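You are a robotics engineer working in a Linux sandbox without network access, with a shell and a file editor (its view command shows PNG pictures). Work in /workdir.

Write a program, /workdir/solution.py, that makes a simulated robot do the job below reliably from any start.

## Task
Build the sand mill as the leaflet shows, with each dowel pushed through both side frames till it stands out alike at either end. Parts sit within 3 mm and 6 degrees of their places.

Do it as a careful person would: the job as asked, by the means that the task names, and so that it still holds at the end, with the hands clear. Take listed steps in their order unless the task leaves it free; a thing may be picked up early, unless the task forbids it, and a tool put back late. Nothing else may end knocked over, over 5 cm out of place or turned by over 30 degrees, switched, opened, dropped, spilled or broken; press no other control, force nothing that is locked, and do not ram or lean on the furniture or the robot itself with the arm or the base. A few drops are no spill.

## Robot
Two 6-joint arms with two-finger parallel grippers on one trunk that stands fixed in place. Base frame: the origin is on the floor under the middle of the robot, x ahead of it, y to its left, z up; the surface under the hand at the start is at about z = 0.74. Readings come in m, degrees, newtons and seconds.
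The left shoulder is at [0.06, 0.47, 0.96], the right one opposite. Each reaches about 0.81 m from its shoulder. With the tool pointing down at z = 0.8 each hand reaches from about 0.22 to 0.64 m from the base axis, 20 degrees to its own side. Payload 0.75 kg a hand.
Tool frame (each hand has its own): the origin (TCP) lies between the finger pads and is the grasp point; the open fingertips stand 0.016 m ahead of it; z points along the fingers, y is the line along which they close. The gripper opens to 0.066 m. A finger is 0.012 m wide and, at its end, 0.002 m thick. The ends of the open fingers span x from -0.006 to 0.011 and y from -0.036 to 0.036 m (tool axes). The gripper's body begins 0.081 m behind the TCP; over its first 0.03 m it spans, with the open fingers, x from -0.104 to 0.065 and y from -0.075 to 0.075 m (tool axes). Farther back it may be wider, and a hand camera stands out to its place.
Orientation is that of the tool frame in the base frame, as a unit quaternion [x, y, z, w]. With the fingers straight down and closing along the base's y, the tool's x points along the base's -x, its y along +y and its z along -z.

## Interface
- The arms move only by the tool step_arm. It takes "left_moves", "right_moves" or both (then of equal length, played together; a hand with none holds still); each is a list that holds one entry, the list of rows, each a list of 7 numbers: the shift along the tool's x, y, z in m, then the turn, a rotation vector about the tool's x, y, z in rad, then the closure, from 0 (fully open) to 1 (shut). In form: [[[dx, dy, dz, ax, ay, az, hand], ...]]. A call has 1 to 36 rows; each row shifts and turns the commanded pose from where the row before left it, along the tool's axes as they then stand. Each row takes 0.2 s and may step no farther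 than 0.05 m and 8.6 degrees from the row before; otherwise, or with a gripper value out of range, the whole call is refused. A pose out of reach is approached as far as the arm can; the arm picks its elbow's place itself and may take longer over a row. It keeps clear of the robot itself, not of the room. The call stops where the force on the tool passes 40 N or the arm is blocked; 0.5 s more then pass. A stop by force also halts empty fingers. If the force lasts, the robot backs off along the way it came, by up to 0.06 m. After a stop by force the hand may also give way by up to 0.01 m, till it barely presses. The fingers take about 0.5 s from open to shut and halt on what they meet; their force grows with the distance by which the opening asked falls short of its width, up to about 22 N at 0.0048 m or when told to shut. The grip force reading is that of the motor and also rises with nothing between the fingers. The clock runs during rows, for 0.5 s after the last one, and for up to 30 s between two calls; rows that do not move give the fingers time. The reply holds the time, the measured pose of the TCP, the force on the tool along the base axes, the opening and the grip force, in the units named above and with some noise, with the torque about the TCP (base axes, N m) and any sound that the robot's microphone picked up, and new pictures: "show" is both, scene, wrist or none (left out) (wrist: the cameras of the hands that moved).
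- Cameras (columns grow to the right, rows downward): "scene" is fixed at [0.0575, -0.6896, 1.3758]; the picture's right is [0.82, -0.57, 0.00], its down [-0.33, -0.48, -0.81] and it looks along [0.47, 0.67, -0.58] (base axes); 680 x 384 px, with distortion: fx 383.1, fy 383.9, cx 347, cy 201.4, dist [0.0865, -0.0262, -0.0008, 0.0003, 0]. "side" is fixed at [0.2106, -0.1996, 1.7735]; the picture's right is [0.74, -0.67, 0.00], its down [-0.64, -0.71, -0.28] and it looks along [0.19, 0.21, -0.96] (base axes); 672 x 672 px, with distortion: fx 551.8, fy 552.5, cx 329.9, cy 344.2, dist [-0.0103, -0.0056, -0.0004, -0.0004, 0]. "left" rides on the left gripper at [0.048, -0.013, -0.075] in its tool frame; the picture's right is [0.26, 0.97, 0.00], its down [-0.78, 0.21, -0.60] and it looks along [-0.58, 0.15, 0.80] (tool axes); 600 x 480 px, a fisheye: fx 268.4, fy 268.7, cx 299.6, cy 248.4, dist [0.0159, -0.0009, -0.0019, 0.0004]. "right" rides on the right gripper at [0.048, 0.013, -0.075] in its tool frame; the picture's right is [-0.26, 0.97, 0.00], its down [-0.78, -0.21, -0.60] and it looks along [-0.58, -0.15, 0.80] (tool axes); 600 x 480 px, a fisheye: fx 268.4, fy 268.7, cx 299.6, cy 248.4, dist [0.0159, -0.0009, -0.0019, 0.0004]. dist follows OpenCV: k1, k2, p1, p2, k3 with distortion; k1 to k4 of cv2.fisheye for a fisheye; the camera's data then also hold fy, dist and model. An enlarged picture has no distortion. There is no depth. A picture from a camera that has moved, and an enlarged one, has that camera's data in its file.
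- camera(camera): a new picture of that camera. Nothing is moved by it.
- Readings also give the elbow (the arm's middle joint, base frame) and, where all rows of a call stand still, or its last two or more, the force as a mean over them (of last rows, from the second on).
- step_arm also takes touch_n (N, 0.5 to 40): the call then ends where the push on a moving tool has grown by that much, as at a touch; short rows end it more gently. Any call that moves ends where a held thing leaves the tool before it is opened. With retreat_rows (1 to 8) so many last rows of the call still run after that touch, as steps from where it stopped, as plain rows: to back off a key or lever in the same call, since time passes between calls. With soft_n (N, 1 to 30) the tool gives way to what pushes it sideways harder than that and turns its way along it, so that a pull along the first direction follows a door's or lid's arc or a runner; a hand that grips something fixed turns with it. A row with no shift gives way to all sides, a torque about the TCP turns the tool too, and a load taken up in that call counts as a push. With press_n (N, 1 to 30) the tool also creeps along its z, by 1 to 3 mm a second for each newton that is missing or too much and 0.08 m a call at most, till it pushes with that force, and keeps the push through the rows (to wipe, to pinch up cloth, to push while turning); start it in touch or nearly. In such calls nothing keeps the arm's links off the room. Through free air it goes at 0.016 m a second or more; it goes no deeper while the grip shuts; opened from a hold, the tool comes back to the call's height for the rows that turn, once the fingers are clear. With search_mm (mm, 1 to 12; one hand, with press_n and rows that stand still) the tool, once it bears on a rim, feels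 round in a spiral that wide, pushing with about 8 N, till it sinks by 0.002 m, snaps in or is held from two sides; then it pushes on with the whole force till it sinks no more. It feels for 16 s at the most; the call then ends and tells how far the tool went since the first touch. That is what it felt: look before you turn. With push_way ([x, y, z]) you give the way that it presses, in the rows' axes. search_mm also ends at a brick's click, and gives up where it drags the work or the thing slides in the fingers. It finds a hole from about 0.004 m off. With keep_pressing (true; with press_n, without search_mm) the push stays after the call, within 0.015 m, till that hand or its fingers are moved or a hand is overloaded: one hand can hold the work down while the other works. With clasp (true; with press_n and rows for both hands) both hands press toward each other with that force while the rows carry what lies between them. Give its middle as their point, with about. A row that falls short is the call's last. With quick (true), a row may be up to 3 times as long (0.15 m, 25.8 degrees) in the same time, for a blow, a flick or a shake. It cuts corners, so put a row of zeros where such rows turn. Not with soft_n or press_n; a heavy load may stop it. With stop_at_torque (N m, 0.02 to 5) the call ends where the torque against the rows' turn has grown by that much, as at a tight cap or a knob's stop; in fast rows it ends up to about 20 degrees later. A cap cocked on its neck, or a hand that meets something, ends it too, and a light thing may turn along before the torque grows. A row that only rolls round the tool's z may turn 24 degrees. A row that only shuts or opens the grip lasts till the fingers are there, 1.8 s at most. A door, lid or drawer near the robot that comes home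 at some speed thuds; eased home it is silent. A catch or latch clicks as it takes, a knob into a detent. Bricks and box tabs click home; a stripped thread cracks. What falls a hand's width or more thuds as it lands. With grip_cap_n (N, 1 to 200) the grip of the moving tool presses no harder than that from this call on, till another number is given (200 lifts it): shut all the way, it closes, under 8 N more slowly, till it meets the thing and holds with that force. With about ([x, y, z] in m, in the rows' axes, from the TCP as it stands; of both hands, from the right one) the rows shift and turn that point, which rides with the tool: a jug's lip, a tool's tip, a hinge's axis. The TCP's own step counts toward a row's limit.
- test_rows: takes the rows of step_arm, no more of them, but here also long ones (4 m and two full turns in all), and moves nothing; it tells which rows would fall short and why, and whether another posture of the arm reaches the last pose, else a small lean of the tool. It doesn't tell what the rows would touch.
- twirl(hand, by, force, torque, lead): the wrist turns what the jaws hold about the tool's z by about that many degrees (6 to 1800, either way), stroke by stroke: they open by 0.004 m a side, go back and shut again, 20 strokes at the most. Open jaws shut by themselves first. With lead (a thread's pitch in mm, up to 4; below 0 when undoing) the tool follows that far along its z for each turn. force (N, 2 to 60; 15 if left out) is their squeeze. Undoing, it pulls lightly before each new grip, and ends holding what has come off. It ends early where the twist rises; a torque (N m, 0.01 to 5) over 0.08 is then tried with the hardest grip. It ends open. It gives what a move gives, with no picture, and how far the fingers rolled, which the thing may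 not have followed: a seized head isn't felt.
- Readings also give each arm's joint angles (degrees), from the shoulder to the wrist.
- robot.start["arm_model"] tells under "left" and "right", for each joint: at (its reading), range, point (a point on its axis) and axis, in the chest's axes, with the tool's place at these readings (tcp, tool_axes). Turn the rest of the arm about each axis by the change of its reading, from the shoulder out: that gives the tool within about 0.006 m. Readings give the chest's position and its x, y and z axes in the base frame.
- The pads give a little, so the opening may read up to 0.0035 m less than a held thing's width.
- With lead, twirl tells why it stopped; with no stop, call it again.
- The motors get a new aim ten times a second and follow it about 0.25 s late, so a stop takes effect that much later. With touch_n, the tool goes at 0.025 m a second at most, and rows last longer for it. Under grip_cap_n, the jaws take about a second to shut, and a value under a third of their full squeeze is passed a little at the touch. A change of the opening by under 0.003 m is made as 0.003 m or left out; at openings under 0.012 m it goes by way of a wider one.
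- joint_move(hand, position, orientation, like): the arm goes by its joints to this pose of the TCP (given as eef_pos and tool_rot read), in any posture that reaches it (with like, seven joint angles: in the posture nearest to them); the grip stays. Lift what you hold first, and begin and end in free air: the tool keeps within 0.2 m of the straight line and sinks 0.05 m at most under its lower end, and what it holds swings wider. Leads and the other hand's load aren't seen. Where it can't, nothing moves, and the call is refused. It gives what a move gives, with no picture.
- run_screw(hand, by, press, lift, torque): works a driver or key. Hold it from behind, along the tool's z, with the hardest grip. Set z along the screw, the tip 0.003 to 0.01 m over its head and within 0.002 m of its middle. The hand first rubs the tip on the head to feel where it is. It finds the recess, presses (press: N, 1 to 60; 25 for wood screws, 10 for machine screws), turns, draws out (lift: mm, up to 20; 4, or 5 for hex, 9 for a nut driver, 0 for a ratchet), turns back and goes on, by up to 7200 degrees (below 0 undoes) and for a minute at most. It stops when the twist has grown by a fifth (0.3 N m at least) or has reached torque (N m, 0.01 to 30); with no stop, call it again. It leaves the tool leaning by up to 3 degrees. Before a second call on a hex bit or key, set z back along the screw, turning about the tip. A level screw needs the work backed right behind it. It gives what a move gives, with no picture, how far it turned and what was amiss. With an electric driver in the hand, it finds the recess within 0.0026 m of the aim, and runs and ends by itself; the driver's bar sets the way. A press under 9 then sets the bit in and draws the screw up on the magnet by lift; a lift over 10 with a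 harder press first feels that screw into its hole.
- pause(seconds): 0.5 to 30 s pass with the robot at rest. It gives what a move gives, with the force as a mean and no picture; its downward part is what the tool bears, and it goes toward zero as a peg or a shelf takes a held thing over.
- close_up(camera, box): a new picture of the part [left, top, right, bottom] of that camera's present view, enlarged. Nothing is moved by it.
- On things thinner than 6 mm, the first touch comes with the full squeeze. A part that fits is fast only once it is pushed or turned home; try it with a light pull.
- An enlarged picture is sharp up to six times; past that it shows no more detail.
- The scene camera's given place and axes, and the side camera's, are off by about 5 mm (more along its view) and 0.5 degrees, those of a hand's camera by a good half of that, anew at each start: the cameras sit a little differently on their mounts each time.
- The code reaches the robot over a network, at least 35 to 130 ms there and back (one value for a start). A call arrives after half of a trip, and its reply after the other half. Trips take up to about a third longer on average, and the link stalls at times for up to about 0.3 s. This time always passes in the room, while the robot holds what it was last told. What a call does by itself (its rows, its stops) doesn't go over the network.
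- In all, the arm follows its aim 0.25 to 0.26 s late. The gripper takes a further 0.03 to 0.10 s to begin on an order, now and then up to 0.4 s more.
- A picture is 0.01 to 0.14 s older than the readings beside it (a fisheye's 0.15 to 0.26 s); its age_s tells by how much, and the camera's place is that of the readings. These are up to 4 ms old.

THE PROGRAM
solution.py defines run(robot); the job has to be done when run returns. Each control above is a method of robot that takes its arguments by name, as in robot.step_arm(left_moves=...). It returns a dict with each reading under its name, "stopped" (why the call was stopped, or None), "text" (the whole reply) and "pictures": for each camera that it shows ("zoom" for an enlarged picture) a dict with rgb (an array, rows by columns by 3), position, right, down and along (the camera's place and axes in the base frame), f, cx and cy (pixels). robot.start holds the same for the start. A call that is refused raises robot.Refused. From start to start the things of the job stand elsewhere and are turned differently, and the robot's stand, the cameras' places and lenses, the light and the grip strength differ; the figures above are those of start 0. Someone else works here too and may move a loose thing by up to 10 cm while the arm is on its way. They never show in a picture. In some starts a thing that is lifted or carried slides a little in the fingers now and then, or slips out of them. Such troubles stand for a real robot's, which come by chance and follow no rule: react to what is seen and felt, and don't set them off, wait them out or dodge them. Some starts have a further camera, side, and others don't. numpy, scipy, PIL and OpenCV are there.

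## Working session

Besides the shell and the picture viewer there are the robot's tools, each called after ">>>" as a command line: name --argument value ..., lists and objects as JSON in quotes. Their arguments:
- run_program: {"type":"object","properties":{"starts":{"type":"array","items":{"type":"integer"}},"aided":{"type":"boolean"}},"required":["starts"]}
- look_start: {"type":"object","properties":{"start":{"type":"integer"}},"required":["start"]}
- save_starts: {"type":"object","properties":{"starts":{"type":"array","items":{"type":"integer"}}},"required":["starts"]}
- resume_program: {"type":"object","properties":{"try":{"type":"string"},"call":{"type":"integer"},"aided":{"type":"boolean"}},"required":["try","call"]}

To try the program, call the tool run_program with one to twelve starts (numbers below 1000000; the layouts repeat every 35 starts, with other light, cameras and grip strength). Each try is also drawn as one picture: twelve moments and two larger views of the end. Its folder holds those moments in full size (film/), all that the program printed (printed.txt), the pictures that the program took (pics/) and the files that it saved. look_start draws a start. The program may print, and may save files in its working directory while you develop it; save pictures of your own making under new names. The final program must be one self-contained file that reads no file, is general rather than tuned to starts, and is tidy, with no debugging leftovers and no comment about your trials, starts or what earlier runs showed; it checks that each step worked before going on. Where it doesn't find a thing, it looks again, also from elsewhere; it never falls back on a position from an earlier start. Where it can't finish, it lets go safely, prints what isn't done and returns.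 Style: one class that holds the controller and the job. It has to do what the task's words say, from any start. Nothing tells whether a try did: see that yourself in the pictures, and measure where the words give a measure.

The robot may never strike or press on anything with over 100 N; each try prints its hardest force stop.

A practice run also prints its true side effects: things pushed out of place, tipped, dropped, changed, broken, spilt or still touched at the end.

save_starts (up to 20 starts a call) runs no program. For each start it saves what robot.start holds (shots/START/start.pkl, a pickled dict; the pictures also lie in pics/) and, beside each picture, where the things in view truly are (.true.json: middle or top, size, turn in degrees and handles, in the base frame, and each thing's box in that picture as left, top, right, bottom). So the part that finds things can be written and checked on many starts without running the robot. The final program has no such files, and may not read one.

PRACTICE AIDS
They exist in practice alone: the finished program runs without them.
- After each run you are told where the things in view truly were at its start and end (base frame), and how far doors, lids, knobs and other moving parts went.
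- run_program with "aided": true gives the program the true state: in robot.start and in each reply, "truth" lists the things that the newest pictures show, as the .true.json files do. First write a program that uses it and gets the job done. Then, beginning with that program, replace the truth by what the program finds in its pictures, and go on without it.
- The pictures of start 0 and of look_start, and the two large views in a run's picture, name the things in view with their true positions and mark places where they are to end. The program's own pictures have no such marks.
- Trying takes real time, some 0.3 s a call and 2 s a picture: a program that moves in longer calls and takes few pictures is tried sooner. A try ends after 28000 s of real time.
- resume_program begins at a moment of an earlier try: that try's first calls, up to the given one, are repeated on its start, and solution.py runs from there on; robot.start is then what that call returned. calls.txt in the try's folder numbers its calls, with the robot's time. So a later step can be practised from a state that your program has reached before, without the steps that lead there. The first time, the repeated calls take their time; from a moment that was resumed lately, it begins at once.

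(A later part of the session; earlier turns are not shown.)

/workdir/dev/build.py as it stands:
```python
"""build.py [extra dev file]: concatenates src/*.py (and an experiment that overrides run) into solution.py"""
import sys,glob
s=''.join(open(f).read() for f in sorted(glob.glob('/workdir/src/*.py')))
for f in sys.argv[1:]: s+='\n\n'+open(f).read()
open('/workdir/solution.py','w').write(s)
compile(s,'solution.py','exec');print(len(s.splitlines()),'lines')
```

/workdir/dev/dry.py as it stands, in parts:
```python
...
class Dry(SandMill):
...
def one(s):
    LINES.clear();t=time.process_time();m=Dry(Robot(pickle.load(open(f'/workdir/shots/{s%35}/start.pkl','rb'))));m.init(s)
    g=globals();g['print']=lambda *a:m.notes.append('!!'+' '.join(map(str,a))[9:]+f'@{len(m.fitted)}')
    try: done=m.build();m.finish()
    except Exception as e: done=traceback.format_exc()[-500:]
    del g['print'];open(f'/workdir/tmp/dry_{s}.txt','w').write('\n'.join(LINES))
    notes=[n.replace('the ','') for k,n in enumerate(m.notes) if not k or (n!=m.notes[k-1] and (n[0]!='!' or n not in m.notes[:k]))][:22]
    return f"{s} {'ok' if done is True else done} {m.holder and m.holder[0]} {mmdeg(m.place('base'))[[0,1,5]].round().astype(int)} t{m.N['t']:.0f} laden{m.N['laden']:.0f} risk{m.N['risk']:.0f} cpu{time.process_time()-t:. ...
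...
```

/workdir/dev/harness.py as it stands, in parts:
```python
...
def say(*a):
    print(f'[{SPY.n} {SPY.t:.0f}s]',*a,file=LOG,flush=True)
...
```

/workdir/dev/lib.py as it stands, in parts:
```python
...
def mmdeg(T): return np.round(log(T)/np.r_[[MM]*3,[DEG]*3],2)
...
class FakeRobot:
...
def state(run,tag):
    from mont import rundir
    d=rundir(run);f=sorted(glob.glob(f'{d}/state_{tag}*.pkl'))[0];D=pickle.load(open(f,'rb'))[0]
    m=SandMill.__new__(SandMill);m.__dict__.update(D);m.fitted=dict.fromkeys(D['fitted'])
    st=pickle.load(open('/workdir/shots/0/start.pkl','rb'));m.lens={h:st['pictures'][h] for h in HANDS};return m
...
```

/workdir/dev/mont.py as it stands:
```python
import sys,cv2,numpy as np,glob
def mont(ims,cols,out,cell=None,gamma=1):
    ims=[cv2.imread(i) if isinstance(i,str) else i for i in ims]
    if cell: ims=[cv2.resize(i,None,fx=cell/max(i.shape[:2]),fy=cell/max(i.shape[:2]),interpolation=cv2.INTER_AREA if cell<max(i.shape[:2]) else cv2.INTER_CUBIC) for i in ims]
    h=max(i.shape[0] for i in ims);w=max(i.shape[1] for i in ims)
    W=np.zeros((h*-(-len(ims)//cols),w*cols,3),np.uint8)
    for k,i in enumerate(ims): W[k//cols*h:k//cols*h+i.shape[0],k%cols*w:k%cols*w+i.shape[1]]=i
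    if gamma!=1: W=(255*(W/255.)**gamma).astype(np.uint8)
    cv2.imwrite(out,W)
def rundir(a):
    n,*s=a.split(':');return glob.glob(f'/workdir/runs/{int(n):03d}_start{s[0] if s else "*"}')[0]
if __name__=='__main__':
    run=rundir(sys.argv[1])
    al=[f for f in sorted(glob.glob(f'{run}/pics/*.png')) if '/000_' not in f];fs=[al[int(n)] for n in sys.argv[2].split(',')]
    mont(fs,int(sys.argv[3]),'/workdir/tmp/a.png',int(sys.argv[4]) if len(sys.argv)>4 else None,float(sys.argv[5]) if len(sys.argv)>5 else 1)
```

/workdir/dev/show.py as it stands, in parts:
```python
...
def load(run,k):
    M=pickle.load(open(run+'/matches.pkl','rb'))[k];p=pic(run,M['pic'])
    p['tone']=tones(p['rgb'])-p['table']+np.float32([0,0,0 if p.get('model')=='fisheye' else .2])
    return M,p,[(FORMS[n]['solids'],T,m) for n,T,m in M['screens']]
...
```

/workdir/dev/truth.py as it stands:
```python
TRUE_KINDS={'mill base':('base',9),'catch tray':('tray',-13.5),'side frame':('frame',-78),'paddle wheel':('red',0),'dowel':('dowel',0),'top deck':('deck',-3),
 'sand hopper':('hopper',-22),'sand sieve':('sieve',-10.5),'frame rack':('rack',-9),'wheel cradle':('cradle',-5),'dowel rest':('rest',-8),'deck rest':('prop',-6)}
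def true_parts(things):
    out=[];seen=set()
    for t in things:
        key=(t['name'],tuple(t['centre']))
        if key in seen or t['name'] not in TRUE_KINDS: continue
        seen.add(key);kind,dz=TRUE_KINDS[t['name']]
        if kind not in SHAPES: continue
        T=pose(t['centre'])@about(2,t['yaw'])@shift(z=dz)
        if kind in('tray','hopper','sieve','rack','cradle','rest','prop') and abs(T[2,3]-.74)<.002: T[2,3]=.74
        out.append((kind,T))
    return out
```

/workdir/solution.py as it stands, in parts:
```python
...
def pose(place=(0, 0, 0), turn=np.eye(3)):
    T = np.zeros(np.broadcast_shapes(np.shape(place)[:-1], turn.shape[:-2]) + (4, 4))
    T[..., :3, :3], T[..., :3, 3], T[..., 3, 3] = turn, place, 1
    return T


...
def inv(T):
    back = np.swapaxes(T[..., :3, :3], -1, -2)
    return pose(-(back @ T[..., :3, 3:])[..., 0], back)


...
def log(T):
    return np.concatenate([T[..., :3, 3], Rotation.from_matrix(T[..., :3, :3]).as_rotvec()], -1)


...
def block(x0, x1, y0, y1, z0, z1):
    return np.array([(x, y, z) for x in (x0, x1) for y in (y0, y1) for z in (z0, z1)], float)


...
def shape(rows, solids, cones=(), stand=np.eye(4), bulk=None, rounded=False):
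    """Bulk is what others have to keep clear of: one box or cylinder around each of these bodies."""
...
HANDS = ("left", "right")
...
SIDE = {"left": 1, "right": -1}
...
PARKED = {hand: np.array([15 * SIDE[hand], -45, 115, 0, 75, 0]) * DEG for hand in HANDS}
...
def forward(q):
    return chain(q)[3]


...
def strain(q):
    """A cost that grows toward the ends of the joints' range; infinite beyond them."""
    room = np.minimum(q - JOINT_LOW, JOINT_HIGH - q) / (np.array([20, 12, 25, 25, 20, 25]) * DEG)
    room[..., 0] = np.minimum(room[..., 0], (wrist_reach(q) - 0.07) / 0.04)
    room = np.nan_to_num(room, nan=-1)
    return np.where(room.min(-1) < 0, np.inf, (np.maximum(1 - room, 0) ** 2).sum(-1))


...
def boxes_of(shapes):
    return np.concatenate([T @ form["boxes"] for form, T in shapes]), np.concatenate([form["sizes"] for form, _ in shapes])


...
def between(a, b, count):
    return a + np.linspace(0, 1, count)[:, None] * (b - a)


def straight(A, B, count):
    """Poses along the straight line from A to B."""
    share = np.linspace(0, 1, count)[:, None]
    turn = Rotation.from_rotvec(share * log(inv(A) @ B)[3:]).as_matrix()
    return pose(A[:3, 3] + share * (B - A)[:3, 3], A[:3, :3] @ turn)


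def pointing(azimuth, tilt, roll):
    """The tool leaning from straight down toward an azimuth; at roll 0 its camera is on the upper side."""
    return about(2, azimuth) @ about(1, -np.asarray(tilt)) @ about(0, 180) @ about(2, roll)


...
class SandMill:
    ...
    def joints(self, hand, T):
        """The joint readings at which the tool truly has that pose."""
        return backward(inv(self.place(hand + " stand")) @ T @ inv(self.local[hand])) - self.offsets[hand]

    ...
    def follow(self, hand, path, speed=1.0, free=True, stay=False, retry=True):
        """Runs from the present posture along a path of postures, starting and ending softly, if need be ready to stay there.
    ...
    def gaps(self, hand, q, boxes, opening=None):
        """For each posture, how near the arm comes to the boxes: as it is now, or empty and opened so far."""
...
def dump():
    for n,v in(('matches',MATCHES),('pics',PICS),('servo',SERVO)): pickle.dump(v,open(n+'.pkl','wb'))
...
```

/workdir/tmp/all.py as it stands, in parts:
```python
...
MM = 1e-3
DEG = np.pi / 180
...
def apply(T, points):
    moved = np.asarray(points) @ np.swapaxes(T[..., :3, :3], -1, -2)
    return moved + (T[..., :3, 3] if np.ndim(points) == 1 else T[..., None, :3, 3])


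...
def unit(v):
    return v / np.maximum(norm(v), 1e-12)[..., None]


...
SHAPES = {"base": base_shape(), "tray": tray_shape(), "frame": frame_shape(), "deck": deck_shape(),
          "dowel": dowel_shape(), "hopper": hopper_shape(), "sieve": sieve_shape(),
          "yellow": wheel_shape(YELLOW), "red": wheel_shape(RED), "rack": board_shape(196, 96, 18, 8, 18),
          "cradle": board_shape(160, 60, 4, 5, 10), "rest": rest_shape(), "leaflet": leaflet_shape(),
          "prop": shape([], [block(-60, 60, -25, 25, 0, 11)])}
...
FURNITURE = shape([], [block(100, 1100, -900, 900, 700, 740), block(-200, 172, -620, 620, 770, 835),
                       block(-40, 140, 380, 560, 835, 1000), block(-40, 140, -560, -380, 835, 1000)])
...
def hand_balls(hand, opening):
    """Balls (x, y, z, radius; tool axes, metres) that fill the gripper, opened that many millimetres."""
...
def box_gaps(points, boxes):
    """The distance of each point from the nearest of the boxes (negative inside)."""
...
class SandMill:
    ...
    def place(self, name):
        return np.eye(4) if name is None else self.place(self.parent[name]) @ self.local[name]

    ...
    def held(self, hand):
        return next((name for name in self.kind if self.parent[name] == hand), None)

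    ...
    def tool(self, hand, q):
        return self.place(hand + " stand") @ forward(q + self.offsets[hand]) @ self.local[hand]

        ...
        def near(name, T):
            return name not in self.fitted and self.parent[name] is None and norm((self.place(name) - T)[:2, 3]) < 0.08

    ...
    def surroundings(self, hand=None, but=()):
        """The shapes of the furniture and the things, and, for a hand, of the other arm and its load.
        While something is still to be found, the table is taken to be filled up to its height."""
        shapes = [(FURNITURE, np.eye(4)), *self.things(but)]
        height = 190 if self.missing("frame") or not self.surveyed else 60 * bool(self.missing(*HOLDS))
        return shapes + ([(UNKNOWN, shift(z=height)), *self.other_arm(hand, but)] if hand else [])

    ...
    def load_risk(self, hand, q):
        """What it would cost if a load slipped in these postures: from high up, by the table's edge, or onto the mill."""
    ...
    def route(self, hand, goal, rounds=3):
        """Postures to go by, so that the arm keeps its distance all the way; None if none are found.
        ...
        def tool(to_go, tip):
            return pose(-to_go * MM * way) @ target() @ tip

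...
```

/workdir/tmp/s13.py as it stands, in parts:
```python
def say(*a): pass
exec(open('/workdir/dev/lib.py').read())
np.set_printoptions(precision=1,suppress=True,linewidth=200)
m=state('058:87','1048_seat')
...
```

```bash
cd /workdir && cat src/d_arm.py; grep -n -B1 -A8 "^FURNITURE\|^UNKNOWN\|^SITE\|^GROUND" src/*.py | cut -c1-200 | head -70
```

```text
# ---------------------------------------------------------------- the arms

HANDS = ("left", "right")
OTHER = {"left": "right", "right": "left"}
SIDE = {"left": 1, "right": -1}
JOINT_SIGNS = {"left": np.array([-1, 1, 1, -1, 1, -1]), "right": np.ones(6)}
# The range that is used: inside the stops, and clear of a straight elbow and a straight wrist.
JOINT_LOW = np.array([-100, -99, 22, -170, 15, -170]) * DEG
JOINT_HIGH = np.array([100, 66, 170, 170, 121, 170]) * DEG
UPPER_ARM, FOREARM, HAND = np.array([0.05955, 0, 0.3]), 0.3, 0.1997
FULL_OPENING = 66
PARKED = {hand: np.array([15 * SIDE[hand], -45, 115, 0, 75, 0]) * DEG for hand in HANDS}
COMPLIANCE = np.array([0.2, 0.165, 0.143, 0.5, 0.5, 0.5]) * DEG


def chain(q):
    """Each joint's axes, the elbow, the wrist and the tool's pose, all seen from the shoulder."""
    turns = [spin(2, q[..., 0])]
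    for joint, axis in enumerate((1, 1, 2, 1, 2), 1):
        turns.append(turns[-1] @ spin(axis, q[..., joint]))
    elbow = turns[1] @ UPPER_ARM
    wrist = elbow + FOREARM * turns[2][..., 2]
    return turns, elbow, wrist, pose(wrist + HAND * turns[5][..., 2], turns[5])


def forward(q):
    return chain(q)[3]


def jacobian(q):
    """How the tool moves, in its own axes, with each joint."""
    turns, elbow, wrist, T = chain(q)
    axes = np.array([turn[:, axis] for turn, axis in zip(turns, (2, 1, 1, 2, 1, 2))])
    levers = T[:3, 3] - np.array([0 * elbow, 0 * elbow, elbow, wrist, wrist, wrist])
    return np.c_[np.cross(axes, levers) @ T[:3, :3], axes @ T[:3, :3]].T


def backward(T):
    """The posture for a pose of the tool; not a number where the arm is too short."""
    wrist = T[..., :3, 3] - HAND * T[..., :3, 2]
    upper, kink = norm(UPPER_ARM), np.arctan2(UPPER_ARM[0], UPPER_ARM[2])
    cosine = (norm(wrist) ** 2 - upper ** 2 - FOREARM ** 2) / (2 * upper * FOREARM)
    bend = np.arccos(np.where(np.abs(cosine) < 1, cosine, np.nan))
    waist = np.arctan2(wrist[..., 1], wrist[..., 0])
    shoulder = (np.arctan2(norm(wrist[..., :2]), wrist[..., 2]) - kink
                - np.arctan2(FOREARM * np.sin(bend), upper + FOREARM * np.cos(bend)))
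    M = spin(1, -shoulder - bend - kink) @ spin(2, -waist) @ T[..., :3, :3]
    return np.stack([waist, shoulder, bend + kink, np.arctan2(M[..., 1, 2], M[..., 0, 2]),
                     np.arccos(np.clip(M[..., 2, 2], -1, 1)), np.arctan2(M[..., 2, 1], -M[..., 2, 0])], -1)


def wrist_reach(q):
    """How far the wrist is ahead of the waist's axis; right over it, the waist's angle would be undefined."""
    return UPPER_ARM[0] * np.cos(q[..., 1]) + UPPER_ARM[2] * np.sin(q[..., 1]) + FOREARM * np.sin(q[..., 1] + q[..., 2])


def strain(q):
    """A cost that grows toward the ends of the joints' range; infinite beyond them."""
    room = np.minimum(q - JOINT_LOW, JOINT_HIGH - q) / (np.array([20, 12, 25, 25, 20, 25]) * DEG)
    room[..., 0] = np.minimum(room[..., 0], (wrist_reach(q) - 0.07) / 0.04)
    room = np.nan_to_num(room, nan=-1)
    return np.where(room.min(-1) < 0, np.inf, (np.maximum(1 - room, 0) ** 2).sum(-1))


def aims_for(q, way):
    """The poses to ask for, so that the soft joints, which sag and stick, come to these postures going that way."""
    turns, elbow, wrist, T = chain(q)
    weights = ((elbow / 2, 7.8, 2), ((elbow + wrist) / 2, 6.9, 4), (0.55 * wrist + 0.45 * T[..., :3, 3], 7.8, 6))
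    torque = np.zeros(q.shape)
    for joint, (axis, pivot) in enumerate(((1, 0), (1, elbow), (2, wrist), (1, wrist)), 1):
        for place, weight, joints in weights:
            if joint < joints:
                torque[..., joint] -= weight * np.cross(turns[joint][..., axis], place - pivot)[..., 2]
    friction = (np.abs(torque) * [0, 0.118, 0.11, 0, 0, 0] + [0.16, -0.02, 0, 0.1, 0.17, 0.12]) * DEG
    return forward(q - torque * COMPLIANCE + way * friction)


def finger_section(depth):
    """Across a finger, that many millimetres behind its tip: x from and to, y from and to."""
    half, middle = np.interp(depth, (0, 66, 74), (5.5, 27.5, 19)), np.interp(depth, (0, 66), (3.5, 0.5))
    return middle - half, middle + half, 0.1 * min(depth, 66), np.interp(depth, (0, 49, 66), (2, 23.6, 25.5))


def finger_balls():
    balls = []
    for depth in (1.5, 5, 10, 16, 24, 34, 46, 60, 76):
        x0, x1, y0, y1 = finger_section(depth)
        radius = (y1 - y0) / 2
        count = 1 + int(np.ceil((x1 - x0 - 2 * radius) / (radius + 4)))
        balls += [(x, y0 + radius, 16 - depth, radius) for x in np.linspace(x0 + radius, x1 - radius, count)]
    return np.array(balls)


def finger_shape(sign):
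    depths = (0, 20, 49, 66, 88)
    return shape([], [np.vstack([block(*finger_section(d), 16 - d, 16 - d) for d in ends]) * [1, sign, 1]
                      for ends in zip(depths, depths[1:])])


def palm_shape(sign):
    return shape([], [block(-20, 20, -75, 75, -100, -73), block(47, 66, -10 - 13 * sign, 10 - 13 * sign, -95, -75),
                      block(-104, -55, -21, 21, -133, -90), block(-55, 0, -15, 15, -135, -105),
                      block(-30, 30, -32, 32, -220, -100)])


FINGER_BALLS = finger_balls()
FINGERS = {sign: finger_shape(sign) for sign in (1, -1)}
PALMS = {hand: palm_shape(SIDE[hand]) for hand in HANDS}
LINK = shape([], [block(-30, 45, -35, 35, -20, 300)])
FURNITURE = shape([], [block(100, 1100, -900, 900, 700, 740), block(-200, 172, -620, 620, 770, 835),
                       block(-40, 140, 380, 560, 835, 1000), block(-40, 140, -560, -380, 835, 1000)])
SITE = shape([], [block(-132, 132, -86, 86, -18, 170)])
UNKNOWN = shape([], [block(200, 1100, -900, 900, 500, 740)])


def hand_balls(hand, opening):
    """Balls (x, y, z, radius; tool axes, metres) that fill the gripper, opened that many millimetres."""
    finger = FINGER_BALLS + [0, opening / 2, 0, 0]
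    palm = [(x, y, -87, 16) for x in (-7, 7) for y in np.linspace(-62, 62, 7)]
    palm += [(x, y, z, 14) for x in (-91, -68) for y in (-9, 9) for z in (-103, -120)]
    palm += [(56, -13 * SIDE[hand], -85, 16), (33, 0, -88, 9), (-40, 0, -122, 17)]
    palm += [(0, 0, z, 36) for z in (-128, -165, -200)]
    return np.vstack([finger, finger * [1, -1, 1, 1], palm]) * MM


def box_gaps(points, boxes):
    """The distance of each point from the nearest of the boxes (negative inside)."""
    poses, sizes = boxes
    flat = points.reshape(-1, 3).astype(np.float32)
    low, high = flat.min(0), flat.max(0)
    reach = (np.abs(poses[:, :3, :3]) @ sizes[:, :3, None])[..., 0] + 0.08
    near = ((poses[:, :3, 3] + reach > low) & (poses[:, :3, 3] - reach < high)).all(1)
    gaps = np.full(len(flat), 0.08, np.float32)
    for back, (a, b, c, radius) in zip(inv(poses[near]).astype(np.float32), sizes[near].astype(np.float32)):
        x, y, z = np.abs(back[:3, :3] @ flat.T + back[:3, 3:])
        x, y, z = x - (a - radius), y - (b - radius), z - c
        side = np.hypot(np.maximum(x, 0), np.maximum(y, 0)) + np.minimum(np.maximum(x, y), 0) - radius
        np.minimum(gaps, np.hypot(np.maximum(side, 0), np.maximum(z, 0)) + np.minimum(np.maximum(side, z), 0), gaps)
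    return gaps.reshape(points.shape[:-1])


def boxes_of(shapes):
    return np.concatenate([T @ form["boxes"] for form, T in shapes]), np.concatenate([form["sizes"] for form, _ in shapes])


def joined(*boxes):
    return tuple(map(np.concatenate, zip(*boxes)))


def hand_shapes(hand, tool, opening):
    return [*((FINGERS[s], tool @ shift(y=s * opening / 2)) for s in (1, -1)), (PALMS[hand], tool)]


def pace(path, speed=1.0):
    """The running length of a path of postures, in rows at that share of the full speed."""
    T = forward(path)
    steps = np.maximum(norm(np.diff(T[:, :3, 3], axis=0)) / 0.036, np.abs(np.diff(path, axis=0)).max(1) / (8 * DEG))
    steps = np.maximum(steps, norm(log(inv(T[:-1]) @ T[1:])[:, 3:]) / (7 * DEG))
    return np.r_[0, np.cumsum(steps)] / speed


def resample(path, lengths, at):
    return np.stack([np.interp(at, lengths, joint) for joint in path.T], -1)


def between(a, b, count):
    return a + np.linspace(0, 1, count)[:, None] * (b - a)


def straight(A, B, count):
    """Poses along the straight line from A to B."""
    share = np.linspace(0, 1, count)[:, None]
    turn = Rotation.from_rotvec(share * log(inv(A) @ B)[3:]).as_matrix()
    return pose(A[:3, 3] + share * (B - A)[:3, 3], A[:3, :3] @ turn)


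def pointing(azimuth, tilt, roll):
    """The tool leaning from straight down toward an azimuth; at roll 0 its camera is on the upper side."""
    return about(2, azimuth) @ about(1, -np.asarray(tilt)) @ about(0, 180) @ about(2, roll)


def backing(tool, line):
    """The vector along that line which leads back from the tool."""
    return line * -np.sign(tool[..., :3, 2] @ line)[..., None]
src/c_vision2.py-29-NAMES = {"frame": ["frame 1", "frame 2"], "dowel": ["dowel 1", "dowel 2", "dowel 3", "dowel 4"]}
src/c_vision2.py:30:GROUND = np.stack(np.meshgrid(np.arange(0.1, 1.0, 0.008), np.arange(-0.8, 0.8, 0.008), TABLE_TOP, indexing="ij"), -1)[:, :, 0]
src/c_vision2.py-31-# The left hand's views of the table: x and y of the point looked at, the tool's tilt and its distance.
src/c_vision2.py-32-OVERVIEWS = ((345, 60, 5, 315), (640, 80, 36, 440), (640, 380, 36, 440), (345, 420, 5, 315))
src/c_vision2.py-33-
src/c_vision2.py-34-
src/c_vision2.py-35-def support(found):
src/c_vision2.py-36-    """How much a fit speaks for the part being there."""
src/c_vision2.py-37-    return np.sqrt(found["count"]) * (found["share"] - 0.5) if found else 0.0
src/c_vision2.py-38-
--
src/d_arm.py-111-LINK = shape([], [block(-30, 45, -35, 35, -20, 300)])
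src/d_arm.py:112:FURNITURE = shape([], [block(100, 1100, -900, 900, 700, 740), block(-200, 172, -620, 620, 770, 835),
src/d_arm.py-113-                       block(-40, 140, 380, 560, 835, 1000), block(-40, 140, -560, -380, 835, 1000)])
src/d_arm.py:114:SITE = shape([], [block(-132, 132, -86, 86, -18, 170)])
src/d_arm.py:115:UNKNOWN = shape([], [block(200, 1100, -900, 900, 500, 740)])
src/d_arm.py-116-
src/d_arm.py-117-
src/d_arm.py-118-def hand_balls(hand, opening):
src/d_arm.py-119-    """Balls (x, y, z, radius; tool axes, metres) that fill the gripper, opened that many millimetres."""
src/d_arm.py-120-    finger = FINGER_BALLS + [0, opening / 2, 0, 0]
src/d_arm.py-121-    palm = [(x, y, -87, 16) for x in (-7, 7) for y in np.linspace(-62, 62, 7)]
src/d_arm.py-122-    palm += [(x, y, z, 14) for x in (-91, -68) for y in (-9, 9) for z in (-103, -120)]
src/d_arm.py-123-    palm += [(56, -13 * SIDE[hand], -85, 16), (33, 0, -88, 9), (-40, 0, -122, 17)]
```

```bash
cd /workdir && grep -hE "TEXT None" runs/0[3-6]*_start*/log.txt | sed -E 's/^\[[^]]*\] *//; s/[0-9]+\.[0-9]+/N/g; s/row [0-9]+/row K/g; s/rows? [0-9K, to]+/rows /g' | cut -c1-170 | sort | uniq -c | sort -rn | head -20; grep -lE "meet the robot's body" runs/0[3-6]*_start*/log.txt
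```

```text
     89 TEXT None stops so far: 1
     53 TEXT None stops so far: 1, the hardest at 43 N
     17 TEXT None left hand out of reach, approached as far as the arm can: rows (rows : the arm would meet the robot's body; short by N m and N degrees)
      4 TEXT None heard: thud
      1 TEXT None right hand out of reach, approached as far as the arm can: rows (rows : the arm would meet the robot's body; short by N m and N degrees) | stops so far: 1, the 
      1 TEXT None left hand out of reach, approached as far as the arm can: rows (rows : the arm can't take that pose from this posture; short by N m and N degrees)
      1 TEXT None heard: thud, thud, thud
      1 TEXT None heard: thud, thud
runs/039_start36/log.txt
runs/042_start65/log.txt
runs/067_start96/log.txt
```

```bash
cd /workdir && cat > dev/x_body.py <<'EOF'
import pickle
def run(robot):
    m=SandMill(robot);rng=np.random.default_rng(1);out=[]
    trunk=boxes_of([(shape([],[block(-200,172,-620,620,770,835)]),np.eye(4))])
    for hand in HANDS:
        m.follow(hand,PARKED[hand][None])
    for hand in HANDS:
        n=60000
        tools=pose(rng.uniform((.17,-.05,.755),(.3,.4,.86),(n,3))*[1,SIDE[hand],1])@pointing(*rng.uniform((-180,0,-180),(180,70,180),(n,3)).T)
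        q=m.joints(hand,tools);pre=pose((.06,0,.06))@tools;q0=m.joints(hand,pre)
        ok=np.isfinite(strain(q)+strain(q0))&(np.abs(q-q0).max(1)<.6)&(np.abs(q0[:,3])<1.2)&(np.abs(q0[:,5])<2.7)
        g=np.full(n,9.);g[ok]=m.gaps(hand,q[ok],trunk,66)
        some=np.flatnonzero((g>-.012)&(g<.004))[:150]
        for k in some:
            mid=forward(between(m.q[hand],q0[k],8)[1:]);mid[:,:3,3]+=m.shoulder[hand]
            P=np.concatenate([[pose(m.shoulder[hand])@m.aim[hand]],mid,straight(pre[k],tools[k],22)[1:]])
            r=robot.test_rows(**{hand+'_moves':[np.c_[log(inv(P[:-1])@P[1:]),np.zeros(len(P)-1)].tolist()]})
            out.append((hand,P,r['text']))
    for o in out[:3]: print(o[2][:900])
    pickle.dump(out,open('body.pkl','wb'))
EOF
python3 dev/build.py dev/x_body.py && sed -i '1a def say(*a): pass' solution.py && sed -n 1,3p solution.py && python3 - <<'EOF'
s=open('/workdir/solution.py').read().replace('def say(*a): pass\n','',1)+'\ndef say(*a): pass\n'
open('/workdir/solution.py','w').write(s)
EOF
```

```text
2870 lines
"""Builds the sand mill with two arms and their hand cameras.
def say(*a): pass
```

>>> run_program --starts '[96]' --aided true

```text
start 96: the program ran to its end; ended at 26 s after 304 calls; force stops 0; side effects: none; picture: runs/068_start96/film.png
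truly, at the start (base frame, m): mill base middle [0.457, 0.046, 0.749], turned 99.0 degrees; catch tray middle [0.271, 0.216, 0.753], turned -100.0 degrees; side frame middle [0.428, 0.337, 0.836], turned -85.0 degrees; side frame middle [0.375, 0.332, 0.836], turned -85.0 degrees; paddle wheel middle [0.3, -0.049, 0.768], turned 137.0 degrees; paddle wheel middle [0.45, -0.139, 0.768], turned -83.0 degrees; dowel middle [0.23, -0.187, 0.755], turned -81.0 degrees; dowel middle [0.237, -0.23, 0.755], turned -81.0 degrees; dowel middle [0.244, -0.274, 0.755], turned -81.0 degrees; dowel middle [0.25, -0.317, 0.755], turned -81.0 degrees; top deck middle [0.449, -0.301, 0.755], turned -95.0 degrees; sand hopper middle [0.209, 0.135, 0.762], turned 13.0 degrees; sand sieve middle [0.295, 0.076, 0.75], turned 9.0 degrees; wheel cradle middle [0.355, -0.27, 0.745], turned -90.0 degrees; deck rest middle [0.449, -0.301, 0.746], turned -95.0 degrees; dowel rest middle [0.24, -0.251, 0.748], turned -81.0 degrees
truly, at the end (base frame, m): mill base middle [0.457, 0.046, 0.749], turned 99.0 degrees; catch tray middle [0.271, 0.216, 0.753], turned -100.0 degrees; side frame middle [0.428, 0.337, 0.836], turned -85.0 degrees; side frame middle [0.375, 0.332, 0.836], turned -85.0 degrees; paddle wheel middle [0.3, -0.049, 0.768], turned 137.0 degrees; paddle wheel middle [0.45, -0.139, 0.768], turned -83.0 degrees; dowel middle [0.23, -0.187, 0.755], turned -81.0 degrees; dowel middle [0.237, -0.23, 0.755], turned -81.0 degrees; dowel middle [0.244, -0.274, 0.755], turned -81.0 degrees; dowel middle [0.25, -0.317, 0.755], turned -81.0 degrees; top deck middle [0.449, -0.301, 0.755], turned -95.0 degrees; sand hopper middle [0.209, 0.135, 0.762], turned 13.0 degrees; sand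 sieve middle [0.295, 0.076, 0.75], turned 9.0 degrees
left hand would fall short: row 23, 24, 25, 26, 27, 28 (row 23: the arm would meet the robot's body; short by 0.003 m and 0.0 degrees; no clear posture reaches the last pose from here; it does with the tool turned by [-1.0, 10.0, 11.0] degrees about the base axes)
left hand would fall short: row 28 (row 28: the arm would meet the robot's body; short by 0.007 m and 0.0 degrees; no clear posture reaches the last pose from here; it does with the tool turned by [7.0, 12.0, 5.0] degrees about the base axes)
left hand would fall short: row 27, 28 (row 27: the arm would meet the robot's body; short by 0.006 m and 0.0 degrees; no clear posture reaches the last pose from here; it does with the tool turned by [-10.0, 10.0, 4.0] degrees about the base axes)
```

```bash
cd /workdir && export OMP_NUM_THREADS=1 OPENBLAS_NUM_THREADS=1 && cat > tmp/s22.py <<'EOF'
def say(*a): pass
exec(open('/workdir/dev/lib.py').read())
import re
np.set_printoptions(precision=1,suppress=True,linewidth=200)
m=SandMill(FakeRobot(pickle.load(open('/workdir/shots/26/start.pkl','rb'))))
out=pickle.load(open('runs/068_start96/body.pkl','rb'))
trunk=boxes_of([(shape([],[block(-200,172,-620,620,770,835)]),np.eye(4))])
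R=[]
for hand,P,t in out:
    g=re.search(r"\(row (\d+): ([^;]*); short by ([\d.]+)",t)
    if not g: R.append((hand,P[-1],None));continue
    k=int(g[1])
    if 'body' not in g[2] or k<9: continue
    T=P[k].copy();T[:3,3]+=unit((P[k-1]-P[k])[:3,3])*float(g[3]);R.append((hand,T,1))
rows=[]
for hand,T,hit in R:
    b=hand_balls(hand,66);d=box_gaps(apply(T,b[:,:3]),trunk)-b[:,3];i=d.argmin()
    rows.append((hit or 0,d[i]/MM,*b[i,:3]/MM,*apply(T,b[i,:3])[[0,2]]/MM))
rows=np.array(rows);H=rows[rows[:,0]==1];print(len(H),len(rows),'free ones gap',np.sort(rows[rows[:,0]==0,1]))
import collections
G=collections.defaultdict(list)
for r in H: G[(round(r[2]/15)*15,round(abs(r[3])/15)*15,round(r[4]/15)*15)].append(r[1])
for k,v in sorted(G.items(),key=lambda kv:kv[0][2]): print(k,len(v),np.percentile(v,[0,50,100]))
print(np.percentile(H[:,1],[0,10,50,90,100]))
s=state('067:96','1402_seat');T=pose(s.shoulder['left'])@forward(s.q['left']);b=hand_balls('left',66)
for T in (T,s.place('left')):
    d=box_gaps(apply(T,b[:,:3]),trunk)-b[:,3];print(d.min()/MM,b[d.argmin()]/MM,apply(T,b[d.argmin(),:3])/MM)
print(s.offsets['left']/DEG,(s.place('left stand')[:3,3]-s.shoulder['left'])/MM,mmdeg(s.place('hopper')),mmdeg(s.place('base')))
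EOF
python3 tmp/s22.py
```

```text
266 300 free ones gap [-3.7 -0.9 -0.2  0.2  0.3  0.4  0.5  0.6  0.6  0.9  1.1  1.3  1.4  1.5  1.6  1.6  1.8  1.9  2.   2.7  2.8  2.9  3.   3.   3.   3.   3.1  3.1  3.2  3.3  3.5  3.8  3.8  3.9]
(0, 0, -165) 1 [6.3 6.3 6.3]
(0, 0, -135) 2 [ 3.  23.5 44. ]
(-90, 15, -120) 2 [ 7.2 10.6 14.1]
(-90, 15, -105) 13 [-0.3  3.4 10. ]
(0, 60, -90) 23 [2.4 5.8 9.6]
(60, 15, -90) 14 [-2.5  0.4  6.2]
(-15, 45, -60) 1 [8.8 8.8 8.8]
(15, 45, -60) 1 [12.4 12.4 12.4]
(-15, 45, -45) 20 [ 4.7  7.9 11. ]
(15, 45, -45) 27 [ 2.5  7.7 12.8]
(15, 45, -30) 11 [2.1 4.4 6.2]
(-15, 45, -30) 13 [3.  6.1 8.4]
(15, 45, -15) 25 [0.2 4.  6.1]
(0, 45, -15) 8 [4.1 4.7 5.8]
(-15, 45, -15) 3 [ 3.   6.3 13.7]
(15, 45, 0) 6 [2.9 4.2 5.7]
(0, 30, 0) 3 [3.3 3.3 4.1]
(15, 30, 0) 7 [2.8 3.8 5.3]
(0, 45, 0) 4 [3.  4.9 6.1]
(15, 30, 15) 40 [ 1.9  4.9 18.7]
(0, 30, 15) 42 [ 1.6  3.7 17. ]
[-2.5  2.4  4.9  8.9 44. ]
6.507990007984394 [-10.6 -46.4 -30.    8.8] [187.3 179.4 835.3]
13.248964270341153 [-10.6 -46.4 -30.    8.8] [194.  171.5 837.3]
[-0.3 -0.  -0.3 -3.3 -0.9  3.5] [ 5.9 -0.8  1.1] [215.1 130.1 739.7   0.2   0.   -0. ] [309.7 -30.6 757.8   0.3  -0.1 169.1]
```

```bash
cd /workdir && for s in 37 41 45 46 53 60 63 64 67 68 65; do echo "== $s"; grep -B2 "SETBACK" tmp/dry_$s.txt | cut -c1-170 | head -9; done
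```

```text
== 37
grip left dowel 3 6
grip right dowel 3 0
SETBACK ('the left arm finds no way',) ['assemble', 'pin', 'brace', 'go'] 
SETBACK ('the left arm finds no way',) ['assemble', 'pin', 'clear_for', 'step_aside', 'go'] 
== 41
   vague [('frame 2', 0), ('frame 1', 0), ('dowel 1', 0), ('dowel 2', 0), ('deck', 0), ('dowel 3', 0), ('dowel 4', 0)]
grip left hopper 2
SETBACK ('the left arm finds no way',) ['assemble', 'seat', 'go'] 
== 45
   vague [('frame 2', 0), ('frame 1', 0), ('dowel 1', 0), ('dowel 2', 0), ('deck', 0), ('dowel 3', 0)]
grip right dowel 4 4
SETBACK ('the right arm finds no way',) ['assemble', 'pin', 'fetch', 'hand_over', 'go'] 
--
   vague [('frame 2', 0), ('frame 1', 0), ('dowel 1', 0), ('dowel 2', 0), ('deck', 0), ('dowel 3', 0), ('dowel 4', 0)]
grip left hopper 5
SETBACK ('the left arm finds no way',) ['assemble', 'seat', 'go'] 
== 46
grip right dowel 2 0
grip left red 0
SETBACK ('the right arm finds no way',) ['assemble', 'axle', 'go'] 
--
   vague [('frame 2', 0), ('frame 1', 0), ('dowel 1', 0), ('dowel 2', 0)]
grip right deck 12
SETBACK ('the right arm finds no way',) ['assemble', 'seat', 'go'] 
== 53
   vague [('frame 2', 0), ('frame 1', 0), ('dowel 1', 0), ('dowel 2', 0), ('deck', 0), ('dowel 3', 0), ('dowel 4', 0)]
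grip left hopper 2
SETBACK ('the left arm finds no way',) ['assemble', 'seat', 'go'] 
== 60
   vague [('frame 2', 0), ('frame 1', 0), ('dowel 1', 0), ('dowel 2', 0)]
grip right deck 10
SETBACK ('the right arm finds no way',) ['assemble', 'seat', 'go'] 
== 63
   vague [('frame 2', 0), ('frame 1', 0), ('dowel 1', 0), ('dowel 2', 0), ('deck', 0), ('dowel 3', 0), ('dowel 4', 0)]
grip left hopper 0
SETBACK ('the left arm finds no way',) ['assemble', 'seat', 'go'] 
== 64
grip left dowel 3 11
grip right dowel 3 0
SETBACK ('the left arm finds no way',) ['assemble', 'pin', 'brace', 'go'] 
== 67
   vague [('frame 2', 0), ('frame 1', 0), ('dowel 1', 0), ('dowel 2', 0), ('deck', 0), ('dowel 3', 0), ('dowel 4', 0)]
grip left hopper 3
SETBACK ('the left arm finds no way',) ['assemble', 'seat', 'go'] 
== 68
grip left dowel 3 0
grip right dowel 3 0
SETBACK ('the left arm finds no way',) ['assemble', 'pin', 'brace', 'go'] 
== 65
grip left deck 59
grip right deck 51
SETBACK ('the deck is out of reach', 'deck') ['assemble', 'seat', 'fetch', 'fetch'] 
   vague [('frame 2', 0), ('frame 1', 0), ('dowel 1', 0), ('dowel 2', 0)]
grip right deck 50
SETBACK ('the deck is out of reach', 'deck') ['assemble', 'seat', 'fetch', 'fetch'] 
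   vague [('frame 2', 0), ('frame 1', 0), ('dowel 1', 0), ('dowel 2', 0)]
grip right deck 50
SETBACK ('the deck is out of reach', 'deck') ['assemble', 'seat', 'fetch', 'fetch'] 
```

```bash
cd /workdir && cat src/f_sight2.py
```

```text
    # ------------------------------------------------------------ searching

    def upright(self, T, mm, degrees):
        """A spread that is given in the room's axes, in those of a thing at that pose."""
        change = adjoint(pose(turn=T[:3, :3].T))
        return change @ spread(mm, degrees) @ change.T

    def snap(self, hand):
        """A picture, kept together with the readings that go with it."""
        picture = self.develop(hand, self.robot.camera(camera=hand)["pictures"][hand])
        return dict(picture, reply=self.reply, eye=self.place(hand + " camera"))

    def revisit(self, views):
        """Goes through earlier pictures, with the arms thought back to where they were."""
        present = self.reply
        for view in views:
            self.take(view["reply"])
            view["eye"] = self.place(view["hand"] + " camera")
            view["tilt"] = np.sqrt(np.trace(self.doubt(view["hand"] + " camera")[3:, 3:]) / 2) / DEG + 0.5
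            yield view
        self.take(present)

    def verify(self, views, kind, poses, beside, loose):
        """Fits a part's edges near each of these poses. For the best pose: the evidence, the pose, and each view's fit."""
        def fit_in(view, T):
            back, tilt, far = inv(view["eye"]), view["tilt"] + 2 * loose, 15 if kind == "leaflet" else 3
            screens = view["screens"] + [(form["solids"], back @ place, 0.3 * MM) for form, place in beside]
            return fit(view, SHAPES[kind], back @ T, self.upright(T, np.add((far, far, 2), 2 * tilt), (tilt, tilt, 5)), screens)

        tried = [(T, [fit_in(view, T) for view in views]) for T in poses]
        evidence = [sum(map(support, fits)) for _, fits in tried]
        return max(evidence), *tried[np.argmax(evidence)]

    def seek(self, views, kind, loose=False):
        """Searches pictures for a thing, or for a holder with its load: as it is laid out or, if loose, lying any way.
        Gives the evidence, the pose, and what verify says of each part."""
        members, best = LOADS.get(kind, [(kind, VARIANTS.get(kind, np.eye(4)[None]))]), (0, None, None)
        for rest, turn, materials in RESTING[kind][:None if loose else 1]:
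            for view in self.revisit(views):
                view["screens"] = self.screens(view["hand"], view["eye"])
                alike = [(SHAPES[other]["solids"], inv(view["eye"]) @ self.place(name), 3 * MM)
                         for name, other in self.kind.items() if {*RESTING[other][0][2]} & {*materials}]
                colour, taken = suits(view, materials) - 0.4, covered(view, view["screens"])
                view["colour"] = np.where(covered(view, alike) | off_table(view, self.table), 0,
                                          np.where(taken, colour.clip(0), colour))
                view["table"] = np.where(taken, 0, 0.4 * (suits(view, [TABLE]) - 0.6))
            shapes = [(SHAPES[part], rest @ poses[0]) for part, poses in LOADS.get(kind, ())] + [(SHAPES[kind], rest)]
            for merit, T in sightings(views, shapes, turn, self.table, self.obstacles(), self.dice):
                placed = [(form, T @ local) for form, local in shapes]
                checks = [self.verify(views, part, T @ rest @ poses, placed[:k] + placed[k + 1:], loose)
                          for k, (part, poses) in enumerate(members)]
                evidence = merit * sum(max(check[0], 0) for check in checks)
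                say('   sighting',kind,'%.1f m%.2f'%(evidence,merit),mmdeg(T)[[0,1,5]],turn)
                if evidence > best[0]:
                    best = (evidence, T @ rest, checks)
        return best

    def adopt(self, views, kind, T, checks, loose=False):
        """Takes what seek has found into the filter."""
        name, tilt = self.missing(kind)[0], 0.15 + 3 * (loose or kind in VARIANTS)
        T = T if kind in LOADS else checks[0][1]
        doubt = self.upright(T, (40, 40, 2.5 * tilt), (tilt, tilt, 20)) + spread(0, (0, 10 * (kind in WHEELS), 0))
        self.add(name, None, T, doubt, kind)
        for (part, _), (evidence, place, fits) in zip(LOADS.get(kind, [(kind, None)]), checks):
            member = name
            if kind in LOADS:
                if evidence < 1 or not self.missing(part):
                    continue
                member = self.missing(part)[0]
                self.add(member, name, inv(T) @ place, spread((0.7, 1.5, 0.5), 0.6), part)
            order = np.argsort([-support(found) for found in fits])
            for k, view in enumerate(self.revisit([views[k] for k in order])):
                if k:
                    self.match(view, member)
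                else:
                    self.absorb(member, view["hand"] + " camera", fits[order[0]])
            self.attach(member, None)
            if loose:
                self.ground(member)
            say('FOUND',member,mmdeg(self.place(member)),round(evidence,1))

    def ground(self, name, height=3):
        """Takes in that a part lies on the table, if it seems to come within so many millimetres of it."""
        points = SHAPES[self.kind[name]]["points"]
        for _ in range(3):
            heights = apply(self.place(name), points)[:, 2] - TABLE_TOP
            if heights.min() < height * MM:
                rates = adjoint(pose(-points[heights.argmin()])) @ self.rates(name)
                self.assume(self.place(name)[2:3, :3] @ rates[:3], [-heights.min()], 0.3 * MM)

    def missing(self, *kinds):
        return [name for kind in kinds for name in NAMES.get(kind, [kind]) if name not in self.kind]

    def overview(self, hand, x, y, tilt, distance):
        tool = shift(x, y * SIDE[hand], TABLE_TOP / MM) @ pointing(0, tilt, 180) @ shift(z=-distance)
        self.step_aside(OTHER[hand])
        self.go(hand, self.joints(hand, tool))

    def survey(self):
        """Looks over the table, and again from other places while something is missing.
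        The base comes first: its pictures tell how the cameras really point."""
        views, loose = [], bool(self.kind)
        self.empty_hands()
        for attempt in range(3):
            for hand in HANDS:
                for x, y, tilt, distance in OVERVIEWS:
                    if attempt:
                        self.watch(hand, np.array([x * MM, y * MM * SIDE[hand], TABLE_TOP]), [])
                    else:
                        self.overview(hand, x, y, tilt, distance)
                    views.append(self.snap(hand))
            if self.missing("base"):
                (evidence, *found), view = max(((self.seek([view], "base"), view) for view in views), key=lambda v: v[0][0])
                if evidence < EVIDENCE:
                    continue
                self.adopt([view], "base", *found)
            for view in self.revisit(sorted(views, key=lambda view: norm((view["eye"] - self.place("base"))[:3, 3]))):
                self.match(view, "base")
            bare = sum(bare_table(view, view["eye"]) for view in self.revisit(views))
            self.table = ConvexHull(GROUND[bare > 0][:, :2]).equations
            say('TABLE',GROUND[bare>0].min(0),GROUND[bare>0].max(0))
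            for kind in RESTING:
                while self.missing(kind):
                    evidence, *found = self.seek(views[-16:], kind, loose)
                    if evidence < EVIDENCE:
                        break
                    self.adopt(views[-16:], kind, *found, loose)
            if not self.missing("leaflet", *HOLDS):
                break
            loose = True
        if self.missing(*HOLDS):
            raise Failure(f"the {self.missing(*HOLDS)[0]} can't be found")
        self.surveyed = True

    def find(self, name):
        """Looks for a part that isn't where it was thought to be: around that place first, then everywhere."""
        kind, last, views = name.split()[0], self.place(name), []
        if name not in self.fitted:
            self.kind.pop(name, None)
        focus = np.r_[last[:2, 3], TABLE_TOP]
        free = sorted((hand for hand in HANDS if not self.held(hand)), key=lambda hand: -SIDE[hand] * focus[1])
        for hand in (free * 2)[:1] * 2 + free * 2:
            if not self.watch(hand, focus, []):
                continue
            views.append(self.snap(hand))
            evidence, *found = self.seek(views, kind, True) if len(views) % 2 == 0 else (0,)
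            if evidence > 2 * EVIDENCE:
                self.fitted.pop(name, None)
                self.kind.pop(name, None)
                self.adopt(views, kind, *found, True)
                break
        if name not in self.kind:
            self.survey_anew(kind, last)
        if name == "base":
            self.orient_base(last)

    def survey_anew(self, kind, last):
        """Surveys the table for a part. The holder that it was in is looked for again too, with all its load."""
        def near(name, T):
            return name not in self.fitted and self.parent[name] is None and norm((self.place(name) - T)[:2, 3]) < 0.08

        holders = [name for name, load in LOADS.items() if load[0][0] == kind and name in self.kind and near(name, last)]
        for holder in holders:
            self.kind = {name: other for name, other in self.kind.items()
                         if not (other in (holder, kind) and near(name, self.place(holder)))}
        try:
            self.survey()
        finally:
            self.kind.update(zip(holders, holders))

    def orient_base(self, like):
        if (inv(like) @ self.place("base"))[0, 0] < 0:
            self.turn_round("base")

    def review(self):
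        """Sees from above whether the base and the parts that stand about are still where they were."""
        names = ["base", *self.standing()]
        seen = []
        for hand in HANDS:
            self.overview(hand, *OVERVIEWS[0])
            seen.append(self.look(hand, *names))
        for name, results in zip(names, zip(*seen)):
            if False in results and True not in results:
                self.find(name)

    def standing(self):
        return [name for name in ("tray", "hopper", "sieve", *WHEELS) if name in self.kind and self.parent[name] is None]
```

```bash
cd /workdir && export OMP_NUM_THREADS=1 OPENBLAS_NUM_THREADS=1 && grep -h SETBACK runs/05[48]_start*/log.txt runs/067*/log.txt runs/041*/log.txt | sed -E "s/^\[[^]]*\] SETBACK //; s/row [0-9]+ \((left|right) hand\)//" | cut -c1-60 | sort | uniq -c | sort -rn | head -24; cat > tmp/s23.py <<'EOF'
__name__='x'
exec(open('/workdir/dev/dry.py').read())
import copy
_go=Dry.go
def go(m,hand,goal,*a):
    try: return _go(m,hand,goal,*a)
    except Setback as e:
        if 'no way' in str(e) and not hasattr(e,'seen'):
            e.seen=1;pickle.dump(({k:v for k,v in m.__dict__.items() if k not in('robot','fitted')}|{'fitted':dict.fromkeys(m.fitted)},hand,goal),open(f'/workdir/tmp/noway_{S}_{len(m.fitted)}.pkl','wb'))
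        raise
Dry.go=go
for S in map(int,sys.argv[1:]): print(one(S)[:60],flush=True)
EOF
(python3 tmp/s23.py 41 45 46 37 & python3 tmp/s23.py 53 60 64 68; wait); ls tmp/noway*
```

```text
     14 ('the arm stopped in : the held thing left the tool; the com
      8 ('the deck is out of reach', 'deck') ['assemble', 'g', 'g', 
      7 ('the left arm fell short',) ['assemble', 'g', 'g', 'seat', 
      7 ("the red isn't where it was", 'red') ['g', 'g', 'recover', 
      5 ('the right arm is too short',) ['g', 'g', 'recover', 'g', '
      4 ("the dowel 3 doesn't go through",) ['assemble', 'g', 'g', '
      2 ('the dowel 3 has missed its wheel',) ['g', 'g', 'recover', 
      2 ("the tray doesn't sit in its place",) ['assemble', 'g', 'g'
      2 ("the red isn't where it was", 'red') ['assemble', 'g', 'g',
      2 ("the mill doesn't come straight",) ['g', 'g', 'recover', 'g
      2 ("the base isn't where it was", 'base') ['assemble', 'g', 'g
      1 ('the fingers missed the yellow', 'yellow') ['g', 'g', 'reco
      1 ("the sieve isn't where it was", 'sieve') ['assemble', 'g', 
      1 ("the red didn't stay where it was put", 'red') ['assemble',
      1 ("the left hand can't steady the frames",) ['assemble', 'g',
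      1 ("the frame 2 isn't where it was", 'frame 2') ['assemble', '
      1 ("the dowel 4 doesn't go through",) ['g', 'g', 'recover', 'g
      1 ("the dowel 4 doesn't go through",) ['assemble', 'g', 'g', '
      1 ("the dowel 3 isn't where it was put", 'dowel 3') ['g', 'g',
      1 ("the dowel 3 doesn't go home",) ['assemble', 'g', 'g', 'pin
      1 ("the dowel 3 doesn't go home",) ['assemble', 'g', 'g', 'axl
      1 ("the dowel 1 doesn't go through",) ['assemble', 'g', 'g', '
      1 ("the dowel 1 doesn't go home",) ['g', 'g', 'recover', 'g', 
      1 ("the dowel 1 doesn't go home",) ['assemble', 'g', 'g', 'pin
41 ok r [355 -30   0] t973 laden735 risk903 cpu50 aside:yell
53 ok r [ 355    0 -180] t989 laden734 risk954 cpu60 aside:t
60 ok l [ 370  105 -150] t1000 laden788 risk811 cpu56 aside:
45 ok r [ 340 -120  -15] t995 laden751 risk816 cpu83 aside:t
64 ok l [355 105 180] t1003 laden740 risk915 cpu58 BASE asid
46 ok l [ 340  150 -150] t977 laden750 risk841 cpu62 aside:h
68 ok l [415 165 -30] t1165 laden926 risk1029 cpu61 BASE asi
37 ok l [415  90 165] t1105 laden818 risk882 cpu63 aside:yel
tmp/noway_37_8.pkl
tmp/noway_41_10.pkl
tmp/noway_45_10.pkl
tmp/noway_45_9.pkl
tmp/noway_46_5.pkl
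tmp/noway_46_7.pkl
tmp/noway_53_10.pkl
tmp/noway_60_7.pkl
tmp/noway_64_8.pkl
tmp/noway_68_8.pkl
```

```bash
cd /workdir && export OMP_NUM_THREADS=1 OPENBLAS_NUM_THREADS=1 && cat > tmp/s24.py <<'EOF'
__name__='x'
exec(open('/workdir/dev/dry.py').read())
np.set_printoptions(precision=0,suppress=True,linewidth=200)
for f in sorted(glob.glob('tmp/noway_*.pkl')):
    D,hand,goal=pickle.load(open(f,'rb'));m=Dry.__new__(Dry);m.__dict__.update(D)
    ends=np.array([m.q[hand],goal]);near=[]
    names={id(v):k for k,v in SHAPES.items()}
    for sh in m.surroundings(hand):
        g=m.gaps(hand,ends,boxes_of([sh]))/MM
        if g.min()<20: near.append(f"{names.get(id(sh[0]),'furn' if sh[0] is FURNITURE else 'arm')}{g}")
    t=time.process_time();ok=[m.route(hand,goal) is not None for _ in range(4)]
    print(f[10:-4],hand[0],m.held(hand),ends[0]/DEG,ends[1]/DEG,m.tool(hand,ends)[:,:3,3].ravel()/MM,np.round(m.load_risk(hand,ends),1),*near,ok,'%.1f'%((time.process_time()-t)/4))
EOF
python3 tmp/s24.py
```

```text
37_8 l None [-71.  40.  79.  58.  35.  95.] [ 15. -45. 115.   0.  75.   0.] [ 345.  -92.  877.  278.  518. 1155.] [0. 0.] arm[ 3. 40.] arm[ 4. 40.] [True, True, False, True] 2.6
41_10 l hopper [ -9.  23. 111. -19.  49. -72.] [-63.  35.  58.   7.  74. 156.] [433. 359. 815. 336. -26. 969.] [0. 5.] arm[40. 15.] arm[40. -9.] arm[ 40. -33.] arm[40.  8.] [True, True, True, False] 5.9
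45_10 l hopper [-31.  21. 120. -40.  51. 126.] [-66.  42.  49.   0.  59.  -0.] [ 298.  211.  816.  326. -115.  970.] [1. 5.] arm[40. 17.] arm[ 40. -10.] arm[ 40. -22.] arm[ 40. -15.] [True, True, False, True] 6.6
45_9 r dowel 4 [  1.  13. 134.   0.  48.   0.] [  77.   47.   76.  -83.   48. -101.] [ 298. -471.  795.  345.   92.  878.] [1. 1.] arm[40. -7.] arm[40.  1.] [False, False, False, False] 4.2
46_5 r dowel 2 [-31.  50.  89.  68.  88. -25.] [38. 50. 81. 99. 51. -8.] [ 506. -526.  826.  441.   23.  853.] [1. 1.] arm[40. -4.] arm[ 40. -13.] arm[40.  2.] red[40. 18.] [True, False, False, False] 6.8
46_7 r deck [18. 46. 86. 59. 53. 65.] [  75.   49.   45.  -36.   57. -123.] [ 507. -182.  790.  332.  145.  953.] [0. 5.] arm[ 40. -17.] arm[ 40. -13.] arm[ 40. -41.] arm[40.  2.] [False, False, False, False] 11.2
53_10 l hopper [-10.  16. 121.   0.  58.  -0.] [ -55.   34.   58.   -6.   74. -153.] [346. 424. 815. 368.   6. 969.] [0. 5.] arm[40. 18.] arm[40.  4.] arm[ 40. -26.] [False, False, False, False] 6.6
60_7 r deck [13. 55. 59. 30. 75. 68.] [  68.   48.   41.  -20.   68. -138.] [ 566. -254.  792.  363.  101.  955.] [0. 5.] arm[40. -9.] arm[40.  4.] arm[ 40. -40.] arm[ 40. -25.] [False, False, False, True] 9.8
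64_8 l None [ -76.   52.   70.   86.   45. -123.] [-47.  27.  70.  -0.  82. -47.] [ 345. -127.  855.  393.  105.  958.] [0. 0.] arm[-12.  40.] arm[-23.  40.] arm[-10.  40.] dowel[ 5. 40.] [False, False, False, False] 4.8
68_8 l None [-74.  49.  80. 105.  53. 116.] [-47.  -4. 121.  15.  35. -28.] [378. -79. 873. 361. 196. 952.] [0. 0.] frame[40. 11.] frame[40. 10.] arm[-4. 40.] arm[-5. 40.] arm[-24.  40.] [False, False, False, False] 5.5
```

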